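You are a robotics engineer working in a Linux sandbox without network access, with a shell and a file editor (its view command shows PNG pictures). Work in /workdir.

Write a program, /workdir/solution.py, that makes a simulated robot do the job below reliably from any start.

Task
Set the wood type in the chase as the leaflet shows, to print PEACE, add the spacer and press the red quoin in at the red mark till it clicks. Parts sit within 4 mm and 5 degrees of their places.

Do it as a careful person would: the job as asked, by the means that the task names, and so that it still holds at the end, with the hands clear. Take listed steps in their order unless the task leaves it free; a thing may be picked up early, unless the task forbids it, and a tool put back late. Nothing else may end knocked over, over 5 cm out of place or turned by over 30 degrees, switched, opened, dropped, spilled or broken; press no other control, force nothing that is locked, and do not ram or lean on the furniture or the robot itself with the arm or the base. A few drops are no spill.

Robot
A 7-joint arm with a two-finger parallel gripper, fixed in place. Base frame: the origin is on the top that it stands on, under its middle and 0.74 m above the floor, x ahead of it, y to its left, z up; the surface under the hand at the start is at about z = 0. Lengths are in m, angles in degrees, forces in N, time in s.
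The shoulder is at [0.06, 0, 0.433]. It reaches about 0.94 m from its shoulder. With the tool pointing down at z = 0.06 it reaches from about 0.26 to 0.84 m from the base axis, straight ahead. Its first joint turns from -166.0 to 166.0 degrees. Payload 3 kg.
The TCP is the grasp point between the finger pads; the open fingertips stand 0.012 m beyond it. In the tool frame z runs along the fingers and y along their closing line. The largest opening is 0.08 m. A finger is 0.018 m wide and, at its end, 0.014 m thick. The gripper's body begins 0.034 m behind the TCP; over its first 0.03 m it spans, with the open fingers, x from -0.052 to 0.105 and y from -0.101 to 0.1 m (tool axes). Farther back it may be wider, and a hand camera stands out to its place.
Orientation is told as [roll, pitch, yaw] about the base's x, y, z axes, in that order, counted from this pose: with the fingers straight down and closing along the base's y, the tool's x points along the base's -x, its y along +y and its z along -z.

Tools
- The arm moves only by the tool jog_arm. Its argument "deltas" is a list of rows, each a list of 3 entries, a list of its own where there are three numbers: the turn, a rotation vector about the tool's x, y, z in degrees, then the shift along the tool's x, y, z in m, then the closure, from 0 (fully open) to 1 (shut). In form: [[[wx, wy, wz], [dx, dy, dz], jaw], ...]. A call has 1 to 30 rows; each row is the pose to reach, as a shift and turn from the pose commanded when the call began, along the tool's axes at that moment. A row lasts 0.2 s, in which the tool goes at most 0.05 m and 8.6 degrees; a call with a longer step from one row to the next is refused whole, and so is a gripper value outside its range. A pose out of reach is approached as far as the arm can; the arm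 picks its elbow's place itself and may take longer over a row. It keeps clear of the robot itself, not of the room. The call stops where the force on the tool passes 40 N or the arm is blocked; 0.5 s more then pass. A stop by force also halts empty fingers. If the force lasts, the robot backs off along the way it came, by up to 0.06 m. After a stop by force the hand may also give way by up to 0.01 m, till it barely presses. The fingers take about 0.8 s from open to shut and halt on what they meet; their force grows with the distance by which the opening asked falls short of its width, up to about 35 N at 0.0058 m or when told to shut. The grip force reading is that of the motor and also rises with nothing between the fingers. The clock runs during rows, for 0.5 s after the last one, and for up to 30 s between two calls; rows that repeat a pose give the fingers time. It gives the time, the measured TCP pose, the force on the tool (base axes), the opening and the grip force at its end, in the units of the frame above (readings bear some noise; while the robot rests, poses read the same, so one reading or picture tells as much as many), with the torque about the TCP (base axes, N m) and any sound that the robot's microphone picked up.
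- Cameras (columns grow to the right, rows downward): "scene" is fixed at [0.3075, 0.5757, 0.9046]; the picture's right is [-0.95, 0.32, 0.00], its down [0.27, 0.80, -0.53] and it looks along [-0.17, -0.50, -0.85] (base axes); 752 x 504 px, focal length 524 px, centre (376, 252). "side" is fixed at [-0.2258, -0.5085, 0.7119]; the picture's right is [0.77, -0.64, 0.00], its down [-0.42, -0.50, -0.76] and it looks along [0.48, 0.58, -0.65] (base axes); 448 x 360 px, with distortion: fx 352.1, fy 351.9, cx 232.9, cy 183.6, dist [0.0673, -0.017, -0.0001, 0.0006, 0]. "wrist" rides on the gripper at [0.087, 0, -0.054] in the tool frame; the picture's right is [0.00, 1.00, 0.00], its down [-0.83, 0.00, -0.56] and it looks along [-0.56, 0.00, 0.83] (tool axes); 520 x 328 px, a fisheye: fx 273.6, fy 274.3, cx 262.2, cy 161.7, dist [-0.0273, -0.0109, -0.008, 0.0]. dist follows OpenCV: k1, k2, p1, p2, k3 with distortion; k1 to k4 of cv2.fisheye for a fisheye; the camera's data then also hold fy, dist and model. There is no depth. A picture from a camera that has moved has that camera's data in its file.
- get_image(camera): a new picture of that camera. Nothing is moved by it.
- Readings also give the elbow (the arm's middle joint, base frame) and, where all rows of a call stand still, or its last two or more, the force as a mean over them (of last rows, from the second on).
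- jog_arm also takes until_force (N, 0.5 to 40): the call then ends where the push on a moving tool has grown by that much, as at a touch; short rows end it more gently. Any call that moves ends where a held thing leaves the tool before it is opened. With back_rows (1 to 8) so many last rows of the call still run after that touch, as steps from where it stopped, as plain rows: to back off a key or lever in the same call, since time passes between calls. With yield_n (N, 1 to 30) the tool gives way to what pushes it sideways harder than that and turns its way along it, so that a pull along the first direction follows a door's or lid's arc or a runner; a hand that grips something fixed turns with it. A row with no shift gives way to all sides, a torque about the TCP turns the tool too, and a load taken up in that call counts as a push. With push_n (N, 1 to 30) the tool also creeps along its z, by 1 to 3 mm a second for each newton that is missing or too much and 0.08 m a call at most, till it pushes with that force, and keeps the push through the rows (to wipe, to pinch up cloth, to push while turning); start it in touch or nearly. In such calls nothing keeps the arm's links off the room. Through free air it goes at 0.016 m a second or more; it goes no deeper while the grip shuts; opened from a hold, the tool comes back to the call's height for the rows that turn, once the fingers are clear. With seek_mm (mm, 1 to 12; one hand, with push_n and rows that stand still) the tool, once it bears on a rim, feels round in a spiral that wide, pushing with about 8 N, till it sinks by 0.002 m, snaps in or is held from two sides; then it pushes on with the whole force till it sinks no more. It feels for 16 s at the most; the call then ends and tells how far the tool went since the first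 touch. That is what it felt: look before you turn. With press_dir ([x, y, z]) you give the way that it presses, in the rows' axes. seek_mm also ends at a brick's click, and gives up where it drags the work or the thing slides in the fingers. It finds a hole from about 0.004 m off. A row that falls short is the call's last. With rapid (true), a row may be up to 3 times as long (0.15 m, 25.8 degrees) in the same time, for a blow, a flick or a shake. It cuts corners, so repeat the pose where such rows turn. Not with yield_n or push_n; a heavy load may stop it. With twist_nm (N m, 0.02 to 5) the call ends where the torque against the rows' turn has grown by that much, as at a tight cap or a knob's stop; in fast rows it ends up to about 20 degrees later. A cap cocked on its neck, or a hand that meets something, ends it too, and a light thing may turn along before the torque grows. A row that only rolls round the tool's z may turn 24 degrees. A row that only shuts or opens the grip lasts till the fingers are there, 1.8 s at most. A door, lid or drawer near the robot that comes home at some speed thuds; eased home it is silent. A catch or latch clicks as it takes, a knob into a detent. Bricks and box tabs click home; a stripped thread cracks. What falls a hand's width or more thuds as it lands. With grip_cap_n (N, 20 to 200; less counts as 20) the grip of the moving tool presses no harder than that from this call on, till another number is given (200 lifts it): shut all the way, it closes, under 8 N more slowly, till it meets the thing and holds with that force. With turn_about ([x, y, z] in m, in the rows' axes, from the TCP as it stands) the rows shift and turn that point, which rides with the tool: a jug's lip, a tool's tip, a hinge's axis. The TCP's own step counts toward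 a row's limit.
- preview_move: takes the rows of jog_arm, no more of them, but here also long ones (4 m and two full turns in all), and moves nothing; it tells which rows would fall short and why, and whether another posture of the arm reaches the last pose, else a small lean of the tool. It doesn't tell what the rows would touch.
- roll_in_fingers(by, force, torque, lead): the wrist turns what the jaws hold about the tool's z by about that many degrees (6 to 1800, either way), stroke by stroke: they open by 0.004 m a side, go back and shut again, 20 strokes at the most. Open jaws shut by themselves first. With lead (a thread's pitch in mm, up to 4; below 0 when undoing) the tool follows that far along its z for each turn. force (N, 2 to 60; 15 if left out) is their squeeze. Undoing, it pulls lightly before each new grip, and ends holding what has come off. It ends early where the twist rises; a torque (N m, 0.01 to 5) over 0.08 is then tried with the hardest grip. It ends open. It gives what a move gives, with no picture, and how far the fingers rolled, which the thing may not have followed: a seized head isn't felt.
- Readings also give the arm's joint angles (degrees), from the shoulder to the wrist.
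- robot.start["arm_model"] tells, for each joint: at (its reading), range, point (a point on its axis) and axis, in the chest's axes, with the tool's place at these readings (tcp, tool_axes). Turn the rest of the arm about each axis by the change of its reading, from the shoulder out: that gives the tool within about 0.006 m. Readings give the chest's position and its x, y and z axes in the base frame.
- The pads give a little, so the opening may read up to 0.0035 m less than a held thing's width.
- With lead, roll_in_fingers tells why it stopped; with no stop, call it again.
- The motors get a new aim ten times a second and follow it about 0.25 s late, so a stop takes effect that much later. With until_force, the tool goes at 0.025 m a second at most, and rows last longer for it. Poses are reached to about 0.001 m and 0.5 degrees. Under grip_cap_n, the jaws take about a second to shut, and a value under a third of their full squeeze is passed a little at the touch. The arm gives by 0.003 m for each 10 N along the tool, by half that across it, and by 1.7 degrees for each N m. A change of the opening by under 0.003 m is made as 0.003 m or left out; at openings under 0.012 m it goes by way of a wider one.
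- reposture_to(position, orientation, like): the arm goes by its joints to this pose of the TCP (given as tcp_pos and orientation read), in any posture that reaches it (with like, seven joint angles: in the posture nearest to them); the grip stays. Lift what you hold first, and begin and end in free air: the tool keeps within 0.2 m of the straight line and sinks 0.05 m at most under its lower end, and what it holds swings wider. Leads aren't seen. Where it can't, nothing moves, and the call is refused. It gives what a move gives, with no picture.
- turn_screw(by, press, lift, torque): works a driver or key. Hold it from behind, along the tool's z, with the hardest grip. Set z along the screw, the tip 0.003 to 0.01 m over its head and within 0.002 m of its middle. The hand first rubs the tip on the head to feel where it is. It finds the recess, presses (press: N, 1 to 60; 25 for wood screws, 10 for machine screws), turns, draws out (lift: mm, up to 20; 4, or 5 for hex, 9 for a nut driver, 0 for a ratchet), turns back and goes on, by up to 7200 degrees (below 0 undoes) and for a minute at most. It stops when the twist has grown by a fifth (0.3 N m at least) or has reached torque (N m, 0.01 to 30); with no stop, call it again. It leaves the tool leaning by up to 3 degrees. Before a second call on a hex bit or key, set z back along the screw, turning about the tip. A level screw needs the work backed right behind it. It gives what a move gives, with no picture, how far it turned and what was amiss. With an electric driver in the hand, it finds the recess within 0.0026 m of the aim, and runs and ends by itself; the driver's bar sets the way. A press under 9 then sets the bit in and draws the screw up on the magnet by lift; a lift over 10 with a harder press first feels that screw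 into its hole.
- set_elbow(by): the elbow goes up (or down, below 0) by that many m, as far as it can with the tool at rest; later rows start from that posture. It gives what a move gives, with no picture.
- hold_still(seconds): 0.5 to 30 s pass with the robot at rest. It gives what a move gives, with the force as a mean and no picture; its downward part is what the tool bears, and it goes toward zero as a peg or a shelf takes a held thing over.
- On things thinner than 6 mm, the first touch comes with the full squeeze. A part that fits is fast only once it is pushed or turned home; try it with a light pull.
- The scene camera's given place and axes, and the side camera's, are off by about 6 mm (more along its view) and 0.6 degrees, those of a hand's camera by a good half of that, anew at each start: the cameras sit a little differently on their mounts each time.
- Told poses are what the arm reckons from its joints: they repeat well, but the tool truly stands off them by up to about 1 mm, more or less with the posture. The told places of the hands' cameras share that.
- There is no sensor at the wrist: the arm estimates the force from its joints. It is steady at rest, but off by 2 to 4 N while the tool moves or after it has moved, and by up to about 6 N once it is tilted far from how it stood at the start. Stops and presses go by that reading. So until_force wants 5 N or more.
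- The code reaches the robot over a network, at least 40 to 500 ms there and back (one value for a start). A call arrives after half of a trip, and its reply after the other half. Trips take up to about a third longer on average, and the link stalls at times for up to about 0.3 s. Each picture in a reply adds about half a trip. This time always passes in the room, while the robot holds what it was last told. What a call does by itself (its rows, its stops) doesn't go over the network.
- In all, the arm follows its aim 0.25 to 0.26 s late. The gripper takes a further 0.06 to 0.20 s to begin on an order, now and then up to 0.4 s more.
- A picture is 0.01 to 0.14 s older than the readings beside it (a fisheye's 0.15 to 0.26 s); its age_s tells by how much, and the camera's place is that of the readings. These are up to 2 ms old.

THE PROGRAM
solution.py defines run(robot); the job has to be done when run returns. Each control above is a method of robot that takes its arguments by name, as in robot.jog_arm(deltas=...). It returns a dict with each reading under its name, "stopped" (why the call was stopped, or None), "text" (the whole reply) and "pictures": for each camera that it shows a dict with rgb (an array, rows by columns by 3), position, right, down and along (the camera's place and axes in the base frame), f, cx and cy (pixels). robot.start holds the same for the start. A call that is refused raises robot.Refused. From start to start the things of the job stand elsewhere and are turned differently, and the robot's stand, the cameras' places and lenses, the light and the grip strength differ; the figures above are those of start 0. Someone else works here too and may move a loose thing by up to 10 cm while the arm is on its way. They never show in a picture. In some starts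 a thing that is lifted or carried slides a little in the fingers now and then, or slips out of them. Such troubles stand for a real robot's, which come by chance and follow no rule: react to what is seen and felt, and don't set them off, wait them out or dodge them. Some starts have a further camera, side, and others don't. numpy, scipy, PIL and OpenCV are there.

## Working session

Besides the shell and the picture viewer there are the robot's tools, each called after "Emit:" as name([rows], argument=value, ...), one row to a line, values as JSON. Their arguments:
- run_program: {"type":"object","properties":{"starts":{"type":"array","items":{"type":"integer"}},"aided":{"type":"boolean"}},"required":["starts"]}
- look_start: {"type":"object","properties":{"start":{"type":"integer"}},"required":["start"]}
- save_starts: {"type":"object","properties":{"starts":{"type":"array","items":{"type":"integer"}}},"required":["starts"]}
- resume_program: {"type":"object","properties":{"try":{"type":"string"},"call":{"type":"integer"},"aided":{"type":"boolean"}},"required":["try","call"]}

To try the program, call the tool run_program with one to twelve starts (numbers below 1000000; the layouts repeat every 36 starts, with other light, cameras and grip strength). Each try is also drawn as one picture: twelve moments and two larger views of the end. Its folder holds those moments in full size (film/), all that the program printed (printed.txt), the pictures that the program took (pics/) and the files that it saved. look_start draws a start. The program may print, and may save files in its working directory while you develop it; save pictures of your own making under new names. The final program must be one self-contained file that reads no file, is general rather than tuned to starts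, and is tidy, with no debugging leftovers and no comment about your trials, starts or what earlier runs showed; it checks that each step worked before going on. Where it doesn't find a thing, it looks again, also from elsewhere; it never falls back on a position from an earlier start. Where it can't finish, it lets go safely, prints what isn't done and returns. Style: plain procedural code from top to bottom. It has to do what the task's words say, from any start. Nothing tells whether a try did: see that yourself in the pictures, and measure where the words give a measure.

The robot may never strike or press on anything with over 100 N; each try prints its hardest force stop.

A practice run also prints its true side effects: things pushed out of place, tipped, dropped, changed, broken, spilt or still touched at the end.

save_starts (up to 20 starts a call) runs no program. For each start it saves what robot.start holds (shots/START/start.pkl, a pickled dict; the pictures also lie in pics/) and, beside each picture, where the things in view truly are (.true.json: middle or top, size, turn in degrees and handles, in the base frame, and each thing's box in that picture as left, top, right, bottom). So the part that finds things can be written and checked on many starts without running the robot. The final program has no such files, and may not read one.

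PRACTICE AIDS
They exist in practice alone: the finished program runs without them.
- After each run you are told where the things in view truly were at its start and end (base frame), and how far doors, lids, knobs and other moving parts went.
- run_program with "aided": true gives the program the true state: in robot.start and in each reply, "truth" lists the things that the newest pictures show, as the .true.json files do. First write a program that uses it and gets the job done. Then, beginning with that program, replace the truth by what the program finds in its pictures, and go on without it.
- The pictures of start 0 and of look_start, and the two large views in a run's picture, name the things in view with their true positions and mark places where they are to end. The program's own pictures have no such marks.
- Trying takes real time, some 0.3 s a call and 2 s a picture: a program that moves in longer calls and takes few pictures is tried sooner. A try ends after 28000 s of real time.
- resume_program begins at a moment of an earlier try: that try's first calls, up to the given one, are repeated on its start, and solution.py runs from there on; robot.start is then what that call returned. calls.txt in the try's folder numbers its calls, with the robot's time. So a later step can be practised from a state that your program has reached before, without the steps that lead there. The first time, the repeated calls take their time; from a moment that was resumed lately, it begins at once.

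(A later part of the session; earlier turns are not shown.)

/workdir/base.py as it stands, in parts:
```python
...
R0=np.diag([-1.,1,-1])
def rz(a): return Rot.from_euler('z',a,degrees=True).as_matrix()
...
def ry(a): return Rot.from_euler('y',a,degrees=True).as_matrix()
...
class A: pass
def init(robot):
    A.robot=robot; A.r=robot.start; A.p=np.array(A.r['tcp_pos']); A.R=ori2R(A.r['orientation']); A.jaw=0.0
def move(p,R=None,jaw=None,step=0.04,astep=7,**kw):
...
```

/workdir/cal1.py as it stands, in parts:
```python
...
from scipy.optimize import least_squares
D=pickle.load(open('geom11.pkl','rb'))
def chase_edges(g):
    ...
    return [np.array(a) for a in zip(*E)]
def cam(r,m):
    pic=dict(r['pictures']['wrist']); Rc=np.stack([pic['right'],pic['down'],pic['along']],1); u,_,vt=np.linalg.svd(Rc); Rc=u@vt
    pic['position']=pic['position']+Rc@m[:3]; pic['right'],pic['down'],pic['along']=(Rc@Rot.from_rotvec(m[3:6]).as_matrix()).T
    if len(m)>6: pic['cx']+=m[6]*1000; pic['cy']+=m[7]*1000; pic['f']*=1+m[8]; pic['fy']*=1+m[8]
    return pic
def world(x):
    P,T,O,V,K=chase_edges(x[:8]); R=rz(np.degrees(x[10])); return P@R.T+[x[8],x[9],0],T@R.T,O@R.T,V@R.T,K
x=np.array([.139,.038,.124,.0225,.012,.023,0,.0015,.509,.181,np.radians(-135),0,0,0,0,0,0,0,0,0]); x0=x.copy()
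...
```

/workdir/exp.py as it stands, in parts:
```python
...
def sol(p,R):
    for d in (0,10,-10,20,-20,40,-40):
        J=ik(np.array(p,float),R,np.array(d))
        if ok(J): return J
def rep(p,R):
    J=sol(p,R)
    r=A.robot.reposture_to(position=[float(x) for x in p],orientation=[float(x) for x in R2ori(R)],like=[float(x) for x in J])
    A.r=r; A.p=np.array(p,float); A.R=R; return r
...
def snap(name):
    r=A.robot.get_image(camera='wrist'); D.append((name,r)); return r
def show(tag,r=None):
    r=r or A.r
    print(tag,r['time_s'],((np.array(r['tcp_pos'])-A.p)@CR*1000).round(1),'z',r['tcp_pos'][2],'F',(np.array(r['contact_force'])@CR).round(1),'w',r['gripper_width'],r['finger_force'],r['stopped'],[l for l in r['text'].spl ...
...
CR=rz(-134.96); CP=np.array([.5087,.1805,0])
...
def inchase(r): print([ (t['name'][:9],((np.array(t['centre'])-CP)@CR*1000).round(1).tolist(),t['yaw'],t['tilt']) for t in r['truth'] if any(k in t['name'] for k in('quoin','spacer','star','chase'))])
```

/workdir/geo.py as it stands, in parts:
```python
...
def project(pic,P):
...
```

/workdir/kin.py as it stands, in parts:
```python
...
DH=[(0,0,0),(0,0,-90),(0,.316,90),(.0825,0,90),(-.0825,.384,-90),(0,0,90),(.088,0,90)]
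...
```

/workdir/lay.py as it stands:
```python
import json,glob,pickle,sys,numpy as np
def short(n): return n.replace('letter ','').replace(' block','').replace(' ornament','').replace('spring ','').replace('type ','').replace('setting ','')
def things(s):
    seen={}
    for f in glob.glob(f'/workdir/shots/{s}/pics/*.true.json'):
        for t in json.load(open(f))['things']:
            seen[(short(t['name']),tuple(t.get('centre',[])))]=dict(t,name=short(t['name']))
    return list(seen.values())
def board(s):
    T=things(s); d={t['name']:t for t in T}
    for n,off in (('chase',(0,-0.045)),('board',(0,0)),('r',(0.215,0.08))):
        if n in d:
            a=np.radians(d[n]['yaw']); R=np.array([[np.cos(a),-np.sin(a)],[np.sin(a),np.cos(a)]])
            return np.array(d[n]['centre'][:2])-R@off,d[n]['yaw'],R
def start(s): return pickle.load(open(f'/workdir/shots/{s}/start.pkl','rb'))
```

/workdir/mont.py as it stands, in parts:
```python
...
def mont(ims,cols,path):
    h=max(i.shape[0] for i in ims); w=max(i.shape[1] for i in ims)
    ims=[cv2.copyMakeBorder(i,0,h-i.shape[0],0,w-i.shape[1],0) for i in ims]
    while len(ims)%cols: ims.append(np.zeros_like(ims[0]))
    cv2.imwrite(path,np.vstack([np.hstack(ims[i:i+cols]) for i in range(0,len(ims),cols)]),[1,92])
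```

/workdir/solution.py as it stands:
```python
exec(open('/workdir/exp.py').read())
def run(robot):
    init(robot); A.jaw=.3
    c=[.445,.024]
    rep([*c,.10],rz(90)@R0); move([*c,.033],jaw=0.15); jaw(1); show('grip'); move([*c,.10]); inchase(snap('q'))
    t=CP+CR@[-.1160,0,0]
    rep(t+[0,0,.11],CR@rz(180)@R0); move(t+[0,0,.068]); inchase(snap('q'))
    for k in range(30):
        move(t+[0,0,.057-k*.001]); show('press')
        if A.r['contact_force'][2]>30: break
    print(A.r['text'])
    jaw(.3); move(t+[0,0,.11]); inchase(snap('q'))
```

View /workdir/runs/012_start11/film.png

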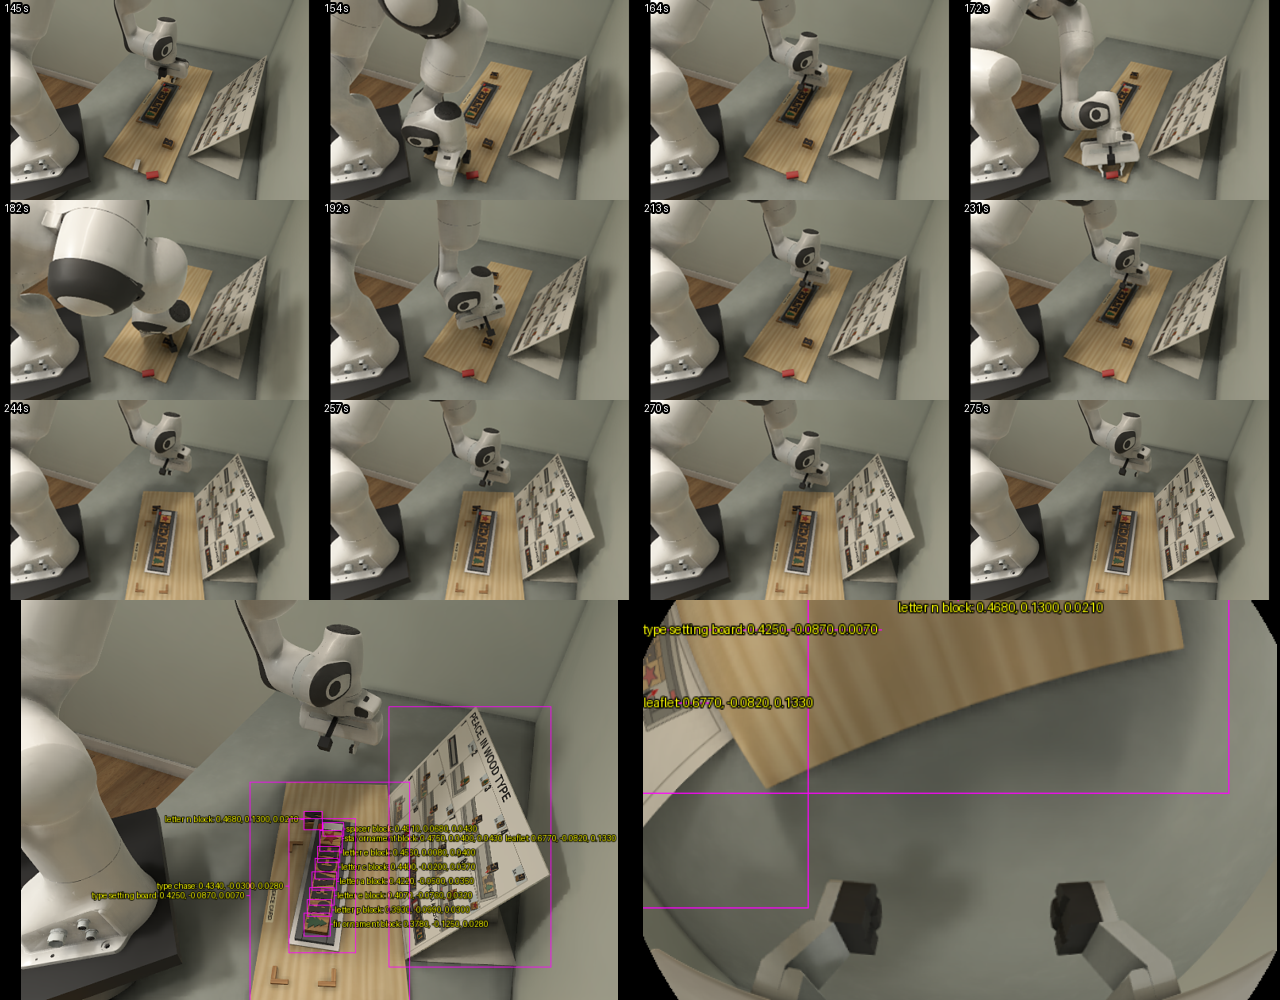

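```bash
cd /workdir; cp runs/011_start11/solution.py solution.py; python3 - <<'E'
s=open('/workdir/solution.py').read()
s=s.replace('[.45,.02,0]','[.56,.07,0]').replace("rz(90)@ry(-30)","rz(135)@ry(-30)").replace("rep([*c,.10],rz(90)@R0)","rep([*c,.10],rz(q['yaw']%180)@R0)")
s=s.replace("move([*c,.10])\n    t=CP+CR@[-.1165,0,0]","move([*c,.10],step=.015)\n    if A.r['stopped']: return\n    t=CP+CR@[-.116,0,0]")
s=s.replace("move(g+[0,0,.09]);","move(g+[0,0,.09],step=.015);")
s=s.replace("rz(135)@ry(-30)@R0\n    t=np.array([.56,.07,0])","rz(45)@ry(-30)@R0\n    t=np.array([.68,.20,0])")
open('/workdir/solution.py','w').write(s)
exec(open('/workdir/exp.py').read())
print([sol([.68,.2,z],rz(45)@ry(-30)@R0) for z in(.12,.03)])
E
tail -14 solution.py
```

```text
[array([ -9.51412876,  48.33448596,  25.86091068, 116.84948358,
         0.        ,  -5.81754091, -40.66977463]), array([ -7.03733671,  62.04100747,  23.44150395, 108.3324747 ,
         0.        , -10.61132436, -44.64906161])]
    t=np.array([.68,.20,0])
    rep(t+[0,0,.12],R); move(t+[0,0,.045]); inchase(snap('q'))
    move(t+[0,0,.02],until_force=6); show('down'); inchase(snap('q')); move(A.p+[0,0,.0005])
    jaw(.3); move([*A.p[:2],.11]); r=snap('q'); inchase(r)
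    q=truth(r,'quoin')[0]; c=q['centre'][:2]
    rep([*c,.10],rz(q['yaw']%180)@R0); move([*c,.033],jaw=0.15); jaw(1); show('grip'); move([*c,.10],step=.015)
    if A.r['stopped']: return
    t=CP+CR@[-.116,0,0]
    rep(t+[0,0,.11],CR@rz(180)@R0); move(t+[0,0,.068]); inchase(snap('q'))
    for k in range(30):
        move(t+[0,0,.057-k*.001]); show('press')
        if A.r['contact_force'][2]>30: break
    print(A.r['text'])
    jaw(.3); move(t+[0,0,.11]); inchase(snap('q'))
```

Emit:
resume_program(try="008_start11", call=105, aided=true)

```text
start 11: the program ran to its end; ended at 226 s after 68 calls; force stops 0; side effects: none; picture: runs/013_start11/film.png
truly, at the start (base frame, m): spacer block middle [0.303, -0.103, 0.019], turned 147.0 degrees; star ornament block middle [0.726, 0.216, 0.021], turned 76.0 degrees; letter e block middle [0.411, 0.022, 0.021], turned 48.0 degrees; letter c block middle [0.649, 0.165, 0.021], turned -135.0 degrees; letter a block middle [0.711, 0.412, 0.021], turned -119.0 degrees; letter e block middle [0.764, 0.281, 0.021], turned 55.0 degrees; letter p block middle [0.541, 0.084, 0.021], turned 169.0 degrees; fir ornament block middle [0.61, 0.05, 0.021], turned 143.0 degrees; spring quoin middle [0.342, -0.157, 0.017], turned -128.0 degrees; type chase middle [0.509, 0.181, 0.016], turned -135.0 degrees; letter n block middle [0.654, 0.34, 0.021], turned -131.0 degrees
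truly, at the end (base frame, m): spacer block middle [0.577, 0.249, 0.023], turned -135.0 degrees; star ornament block middle [0.558, 0.229, 0.025], turned -135.0 degrees; letter e block middle [0.472, 0.144, 0.025], turned -135.0 degrees; letter c block middle [0.516, 0.187, 0.025], turned -135.0 degrees; letter a block middle [0.493, 0.165, 0.025], turned -135.0 degrees; letter e block middle [0.536, 0.207, 0.025], turned -135.0 degrees; letter p block middle [0.453, 0.124, 0.025], turned -135.0 degrees; fir ornament block middle [0.432, 0.103, 0.025], turned -135.0 degrees; spring quoin middle [0.591, 0.263, 0.024], turned -135.0 degrees; letter n block middle [0.654, 0.34, 0.021], turned -131.0 degrees; type chase middle [0.509, 0.18, 0.016], turned -135.0 degrees; type setting board middle [0.541, 0.149, 0.007], turned -135.0 degrees; leaflet middle [0.716, -0.067, 0.133], turned -139.0 degrees; letter r block middle [0.445, -0.059, 0.021], turned -135.0 degrees
 0.0509 F [-0.4  0.4 -2. ] w 0.0414 41.2 None []
press 201.8 [ 0.2 -0.2 -0.4] z 0.0496 F [-0.1  0.3 -1.2] w 0.0414 40.8 None []
press 202.7 [ 0.   0.2 -0.4] z 0.0486 F [-0.4  0.1 -1.3] w 0.0414 41.1 None []
press 203.6 [-0.  -0.3 -0.5] z 0.0475 F [-0.1  0.4 -1.3] w 0.0414 40.9 None []
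press 204.8 [-0.  -0.1 -0.5] z 0.0465 F [-0.1  0.9 -1.4] w 0.0414 40.8 None []
press 205.7 [ 0.1 -0.3 -0.3] z 0.0457 F [ 0.1  0.4 -1.3] w 0.0414 40.6 None []
press 206.6 [ 0.  -0.2 -0.3] z 0.0447 F [ 0.4  0.4 -0.8] w 0.0414 40.8 None []
press 207.6 [-0.1 -0.1 -0.6] z 0.0434 F [ 0.8  0.1 -0.8] w 0.0414 40.5 None []
press 208.5 [ 0.1 -0.3 -0.7] z 0.0423 F [ 0.8  0.6 -1.2] w 0.0414 40.9 None []
press 209.4 [-0.3 -0.1 -0.3] z 0.0417 F [ 0.6  0.4 -1.7] w 0.0414 41.0 None []
press 210.3 [-0.2 -0.1 -0.4] z 0.0406 F [ 0.4  0.5 -1.3] w 0.0414 41.5 None []
press 211.2 [-0.5 -0.1 -0.2] z 0.0398 F [-0.8  0.3 -1.6] w 0.0414 41.1 None []
press 212.1 [-0.5 -0.1  0.7] z 0.0397 F [-1.7  0.6 -1.6] w 0.0414 41.1 None []
press 213.0 [-0.5 -0.1  0.4] z 0.0384 F [-0.9  0.2 -1.4] w 0.0414 40.9 None []
press 213.9 [-0.7 -0.1  1.4] z 0.0384 F [-0.2 -0.1  1.2] w 0.0414 40.7 None []
press 214.8 [-0.5  0.1  2.3] z 0.0383 F [-0.8 -0.9  3.2] w 0.0414 41.4 None []
press 215.7 [-1.   0.5  3.5] z 0.0385 F [-1.1  0.7  5.2] w 0.0414 40.8 None []
press 216.6 [-0.9  0.4  4.5] z 0.0385 F [0.  0.3 7. ] w 0.0414 41.6 None []
press 217.5 [-1.   0.5  5.4] z 0.0384 F [0.8 0.1 9.2] w 0.0414 40.7 None []
press 218.6 [-1.1  0.5  6.3] z 0.0383 F [ 2.1 -0.4 11.7] w 0.0414 40.4 None []
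press 219.5 [-1.2  0.6  7.2] z 0.0382 F [ 3.3 -0.9 14. ] w 0.0414 41.0 None []
press 220.4 [-1.   0.2  7.3] z 0.0373 F [ 4.5 -1.6 15.5] w 0.0414 40.7 None []
press 221.3 [-1.   0.3  8.3] z 0.0373 F [ 4.6 -1.2 17.1] w 0.0414 41.2 None []
press 222.2 [-1.1  0.2  9.3] z 0.0373 F [ 5.6 -1.6 19.4] w 0.0414 40.6 None []
time_s: 222.2
tcp_pos: [0.5916, 0.2632, 0.0373]
orientation: [-0.1, 0.1, 44.8]
contact_force: [-5.1, -2.8, 19.4]
ft_torque: [-0.11, 0.06, 0.03]
gripper_width: 0.0414
finger_force: 40.6
joint angles: [25.3, 49.6, 0.9, 110.0, -2.3, 20.6, -16.8]
elbow: [0.3251, 0.1269, 0.575]
joints allow a turn about the tool's z of: [170.0, -230.0]
chest position: [-0.0001, -0.0001, 0.4328]
chest axes: [[1.0, 0.0, 0.0004], [0.0, 1.0, 0.0002], [-0.0004, -0.0002, 1.0]]
[('spacer bl', [-96.7, -0.1, 23.0], -135.0, 0), ('star orna', [-69.2, 0.6, 25.0], -135.0, 0), ('spring qu', [-116.5, -0.1, 24.0], -135.0, 0), ('type chas', [0.1, 0.6, 16.0], -135.0, 0)]
```

View /workdir/v/a.jpg

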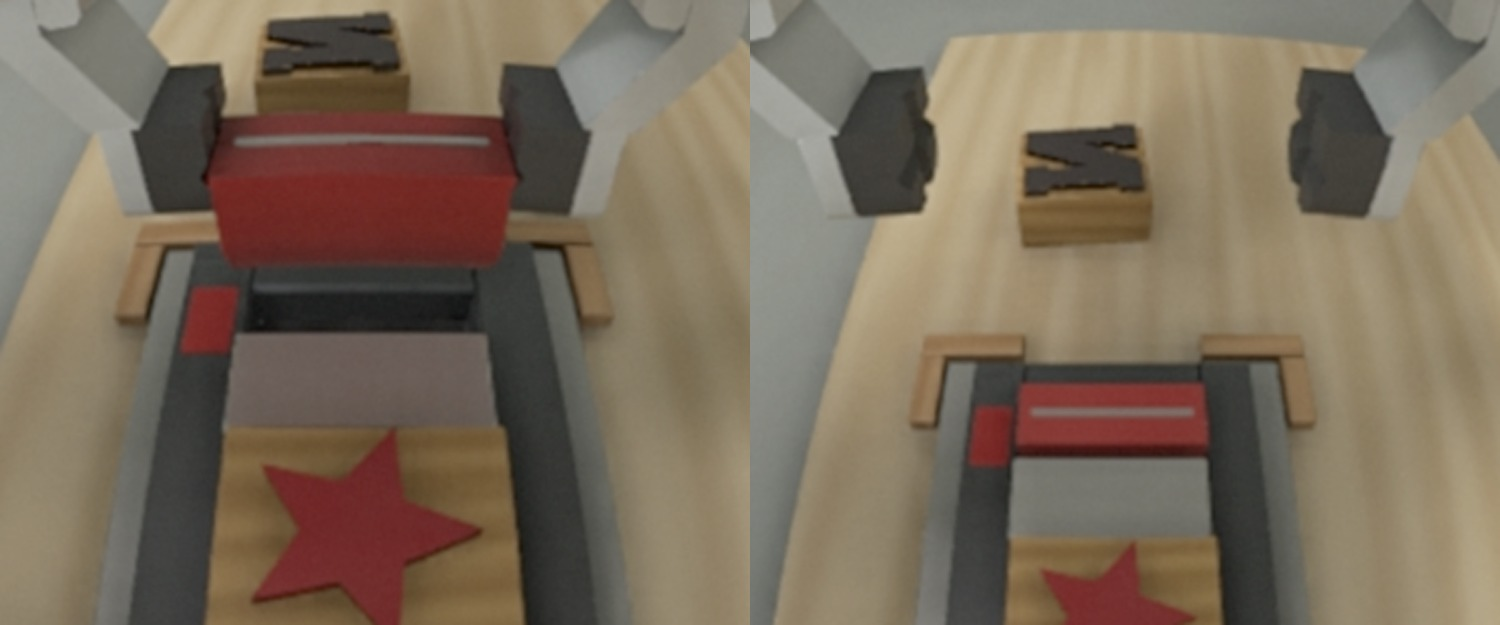

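```bash
cd /workdir; cat > solution.py <<'E'
exec(open('/workdir/exp.py').read())
def run(robot):
    init(robot); A.jaw=1; K=set(robot.start)
    t=CP+CR@[-.116,0,0]
    move(t+[0,0,.041],CR@rz(180)@R0)
    for k in range(9):
        move(t+[0,0,.037-k*.002],step=.001); show('press'); print({k:v for k,v in A.r.items() if k not in K}, A.r['text'].split('\n')[-3:])
        if A.r['contact_force'][2]>30: break
    move(t+[0,0,.038]); show('back')
    for k in range(3):
        move(t+[0,0,.039+k*.002]); show('pull')
    inchase(snap('q'))
E
```

```text
(no output)
```

Emit:
resume_program(try="013_start11", call=140, aided=true)

```text
start 11: the program ran to its end; ended at 210 s after 14 calls; force stops 0; side effects: type quoin is still touched; picture: runs/014_start11/film.png
truly, at the start (base frame, m): spacer block middle [0.303, -0.103, 0.019], turned 147.0 degrees; star ornament block middle [0.726, 0.216, 0.021], turned 76.0 degrees; letter e block middle [0.411, 0.022, 0.021], turned 48.0 degrees; letter c block middle [0.649, 0.165, 0.021], turned -135.0 degrees; letter a block middle [0.711, 0.412, 0.021], turned -119.0 degrees; letter e block middle [0.764, 0.281, 0.021], turned 55.0 degrees; letter p block middle [0.541, 0.084, 0.021], turned 169.0 degrees; fir ornament block middle [0.61, 0.05, 0.021], turned 143.0 degrees; spring quoin middle [0.342, -0.157, 0.017], turned -128.0 degrees; type chase middle [0.509, 0.181, 0.016], turned -135.0 degrees; letter n block middle [0.654, 0.34, 0.021], turned -131.0 degrees
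truly, at the end (base frame, m): spacer block middle [0.576, 0.249, 0.025], turned -135.0 degrees; star ornament block middle [0.557, 0.229, 0.026], turned -135.0 degrees; letter e block middle [0.471, 0.143, 0.025], turned -135.0 degrees; letter c block middle [0.515, 0.187, 0.026], turned -135.0 degrees; letter a block middle [0.492, 0.165, 0.026], turned -135.0 degrees; letter e block middle [0.535, 0.207, 0.026], turned -135.0 degrees; letter p block middle [0.452, 0.124, 0.025], turned -135.0 degrees; fir ornament block middle [0.431, 0.103, 0.025], turned -135.0 degrees; spring quoin middle [0.59, 0.263, 0.026], turned -135.0 degrees; letter n block middle [0.654, 0.34, 0.021], turned -131.0 degrees; type chase middle [0.508, 0.18, 0.017], turned -135.0 degrees; type setting board middle [0.541, 0.149, 0.007], turned -135.0 degrees; leaflet middle [0.716, -0.067, 0.133], turned -139.0 degrees; letter r block middle [0.445, -0.06, 0.021], turned -135.0 degrees
], [0.0, 1.0, 0.0001], [-0.0001, -0.0001, 1.0]]']
press 200.0 [-0.8  0.2  4.8] z 0.0378 F [ 0.1 -0.3  8.7] w 0.0414 40.8 None []
{"joints allow a turn about the tool's z of": [170.0, -230.0]} ["joints allow a turn about the tool's z of: [170.0, -230.0]", 'chest position: [-0.0, 0.0, 0.4328]', 'chest axes: [[1.0, 0.0, 0.0002], [0.0, 1.0, 0.0001], [-0.0002, -0.0001, 1.0]]']
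press 201.4 [-1.2  0.2  5.6] z 0.0366 F [ 0.6 -2.1 10.9] w 0.0414 40.8 None []
{"joints allow a turn about the tool's z of": [170.0, -230.0], 'heard': 'snap'} ['chest position: [-0.0, 0.0, 0.4328]', 'chest axes: [[1.0, 0.0, 0.0002], [0.0, 1.0, 0.0001], [-0.0002, -0.0001, 1.0]]', 'heard: snap']
press 202.7 [-1.2  0.2  7.6] z 0.0366 F [ 3.5 -2.1 16.5] w 0.0414 41.3 None []
{"joints allow a turn about the tool's z of": [170.0, -230.0]} ["joints allow a turn about the tool's z of: [170.0, -230.0]", 'chest position: [-0.0, -0.0001, 0.4328]', 'chest axes: [[1.0, 0.0, 0.0004], [0.0, 1.0, 0.0001], [-0.0004, -0.0001, 1.0]]']
press 204.0 [-1.2  0.2  9.6] z 0.0366 F [ 5.8 -3.  21.7] w 0.0414 40.6 None []
{"joints allow a turn about the tool's z of": [170.0, -230.0]} ["joints allow a turn about the tool's z of: [170.0, -230.0]", 'chest position: [-0.0001, -0.0001, 0.4328]', 'chest axes: [[1.0, 0.0, 0.0004], [0.0, 1.0, 0.0002], [-0.0004, -0.0002, 1.0]]']
press 205.1 [-1.3  0.3 11.6] z 0.0366 F [ 8.  -3.8 26.4] w 0.0414 40.6 None []
{"joints allow a turn about the tool's z of": [170.0, -230.0]} ["joints allow a turn about the tool's z of: [170.0, -230.0]", 'chest position: [-0.0001, -0.0001, 0.4328]', 'chest axes: [[1.0, 0.0, 0.0005], [0.0, 1.0, 0.0002], [-0.0005, -0.0002, 1.0]]']
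press 206.2 [-1.5  0.3 13.5] z 0.0365 F [ 9.9 -4.1 31.1] w 0.0414 40.7 None []
{"joints allow a turn about the tool's z of": [170.0, -230.0]} ["joints allow a turn about the tool's z of: [170.0, -230.0]", 'chest position: [-0.0001, -0.0001, 0.4328]', 'chest axes: [[1.0, 0.0, 0.0006], [0.0, 1.0, 0.0003], [-0.0006, -0.0003, 1.0]]']
back 207.2 [-1.2  0.2 -1.4] z 0.0366 F [-5.4  1.1 -4.3] w 0.0414 40.8 None []
pull 208.1 [-1.2  0.2 -2.4] z 0.0366 F [-7.6  1.8 -7.2] w 0.0414 41.0 None []
pull 209.0 [-0.9 -0.3 -4. ] z 0.037 F [ -8.4   1.6 -10.9] w 0.0414 40.7 None []
pull 209.9 [-0.7 -0.3 -3.9] z 0.0391 F [ -7.6   0.8 -11. ] w 0.0414 41.2 None []
[('spacer bl', [-96.0, -0.8, 25.0], -135.0, 0), ('star orna', [-68.4, -0.1, 27.0], -135.0, 0), ('spring qu', [-115.8, -0.8, 26.0], -135.0, 0), ('type chas', [0.8, -0.1, 17.0], -135.0, 0)]
```

```bash
cd /workdir
cat > glyph.py <<'E'
from geo import *; from base import *; from mont import mont
src=open('cal1.py').read(); exec(src[src.index('def cam('):src.index('def world')])
D=pickle.load(open('geom11.pkl','rb')); x=np.load('x11.npy')
T=dict(star=[0.726,0.216,76,36],e=[0.411,0.022,48,26],c=[0.649,0.165,-135,30],a=[0.711,0.412,-119,34],p=[0.541,0.084,169,28],fir=[0.61,0.05,143,32],n=[0.654,0.34,-131,38],r=[0.4454,-0.0594,-135,32])
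ims=[];K=8
for n,(cx,cy,yaw,w) in T.items():
    V=[cam(r,x[11:]) for m,r in D if m==n]
    g=(np.arange(46*K)+.5)/K-23; X,Y=np.meshgrid(g,-g); P=np.stack([X,Y,X*0+32],-1)/1000@rz(yaw).T+[cx,cy,0]
    O=[]
    for pic in V:
        u=project(pic,P).astype(np.float32); o=cv2.remap(pic['rgb'][:,:,::-1],u[...,0],u[...,1],cv2.INTER_CUBIC).astype(np.float32); O.append(o)
    im=O[0] if len(O)==3 else np.maximum(O[0],O[1])
    im=(255*np.clip(im/im.max(),0,1)**.7).astype(np.uint8).copy()
    for t in range(-20,21,5):
        k=int((t+23)*K); c=(255,255,0) if t==0 else (255,255,255)
        for j in range(-20,21,5): cv2.circle(im,(k,int((j+23)*K)),1,c,-1)
    cv2.rectangle(im,(int((23-w/2)*K),2*K),(int((23+w/2)*K),44*K),(0,255,0),1)
    ims.append(im)
mont(ims,4,'v/a.jpg')
E
python3 glyph.py
```

```text
(no output)
```

View /workdir/v/a.jpg

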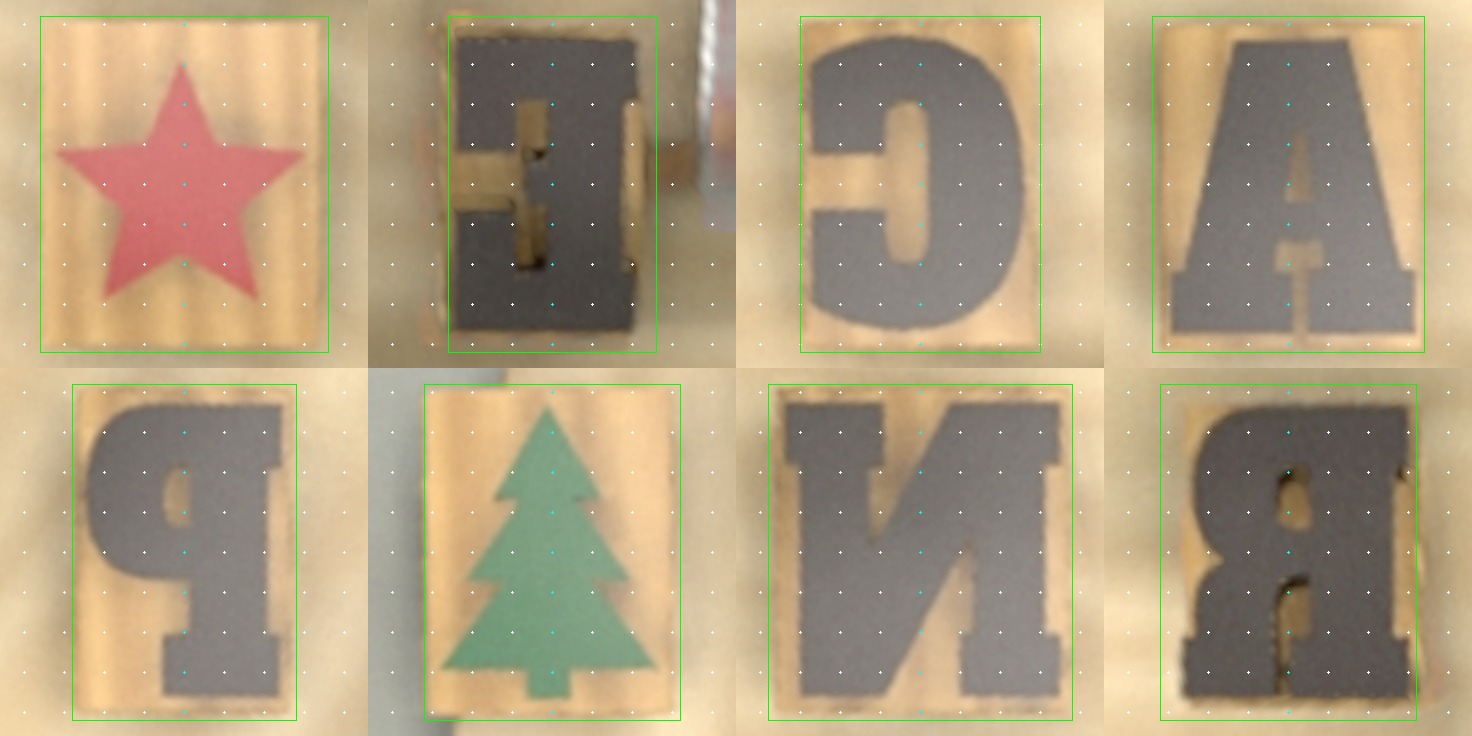

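```bash
cd /workdir; python3 - <<'E'
from lay import *; from geo import *; from mont import mont
o=[];P=[]
for s in range(36):
    c,yaw,R=board(s)
    for t in things(s):
        q=R.T@(np.array(t['centre'][:2])-c)
        if t['name']=='leaflet': o.append([*q,(t['yaw']-yaw+180)%360-180])
        elif t['name'] not in('board','chase'): P.append(q)
o=np.array(o); P=np.array(P); print(o.min(0),o.max(0),P.min(0),P.max(0))
ims=[]
for s in (7,9,24,27,28,3):
    c,yaw,R=board(s); pic=start(s)['pictures']['scene']
    X,Y=np.meshgrid(np.arange(-1,1,.004),np.arange(.6,-.6,-.004)); W=np.stack([X,Y],-1)@R.T+c
    u=project(pic,np.dstack([W,X*0])).astype(np.float32); im=cv2.remap(pic['rgb'][:,:,::-1],u[...,0],u[...,1],1).copy()
    for x in range(0,500,25):
        for y in range(0,300,25): cv2.circle(im,(x,y),1,(0,0,255) if x==250 or y==150 else (255,255,0),-1)
    ims.append(im)
mont(ims,3,'v/a.jpg')
E
```

```text
[-0.1357645   0.27036962 -4.        ] [0.043      0.30501786 4.        ] [-0.385 -0.155] [0.38961584 0.16571782]
```

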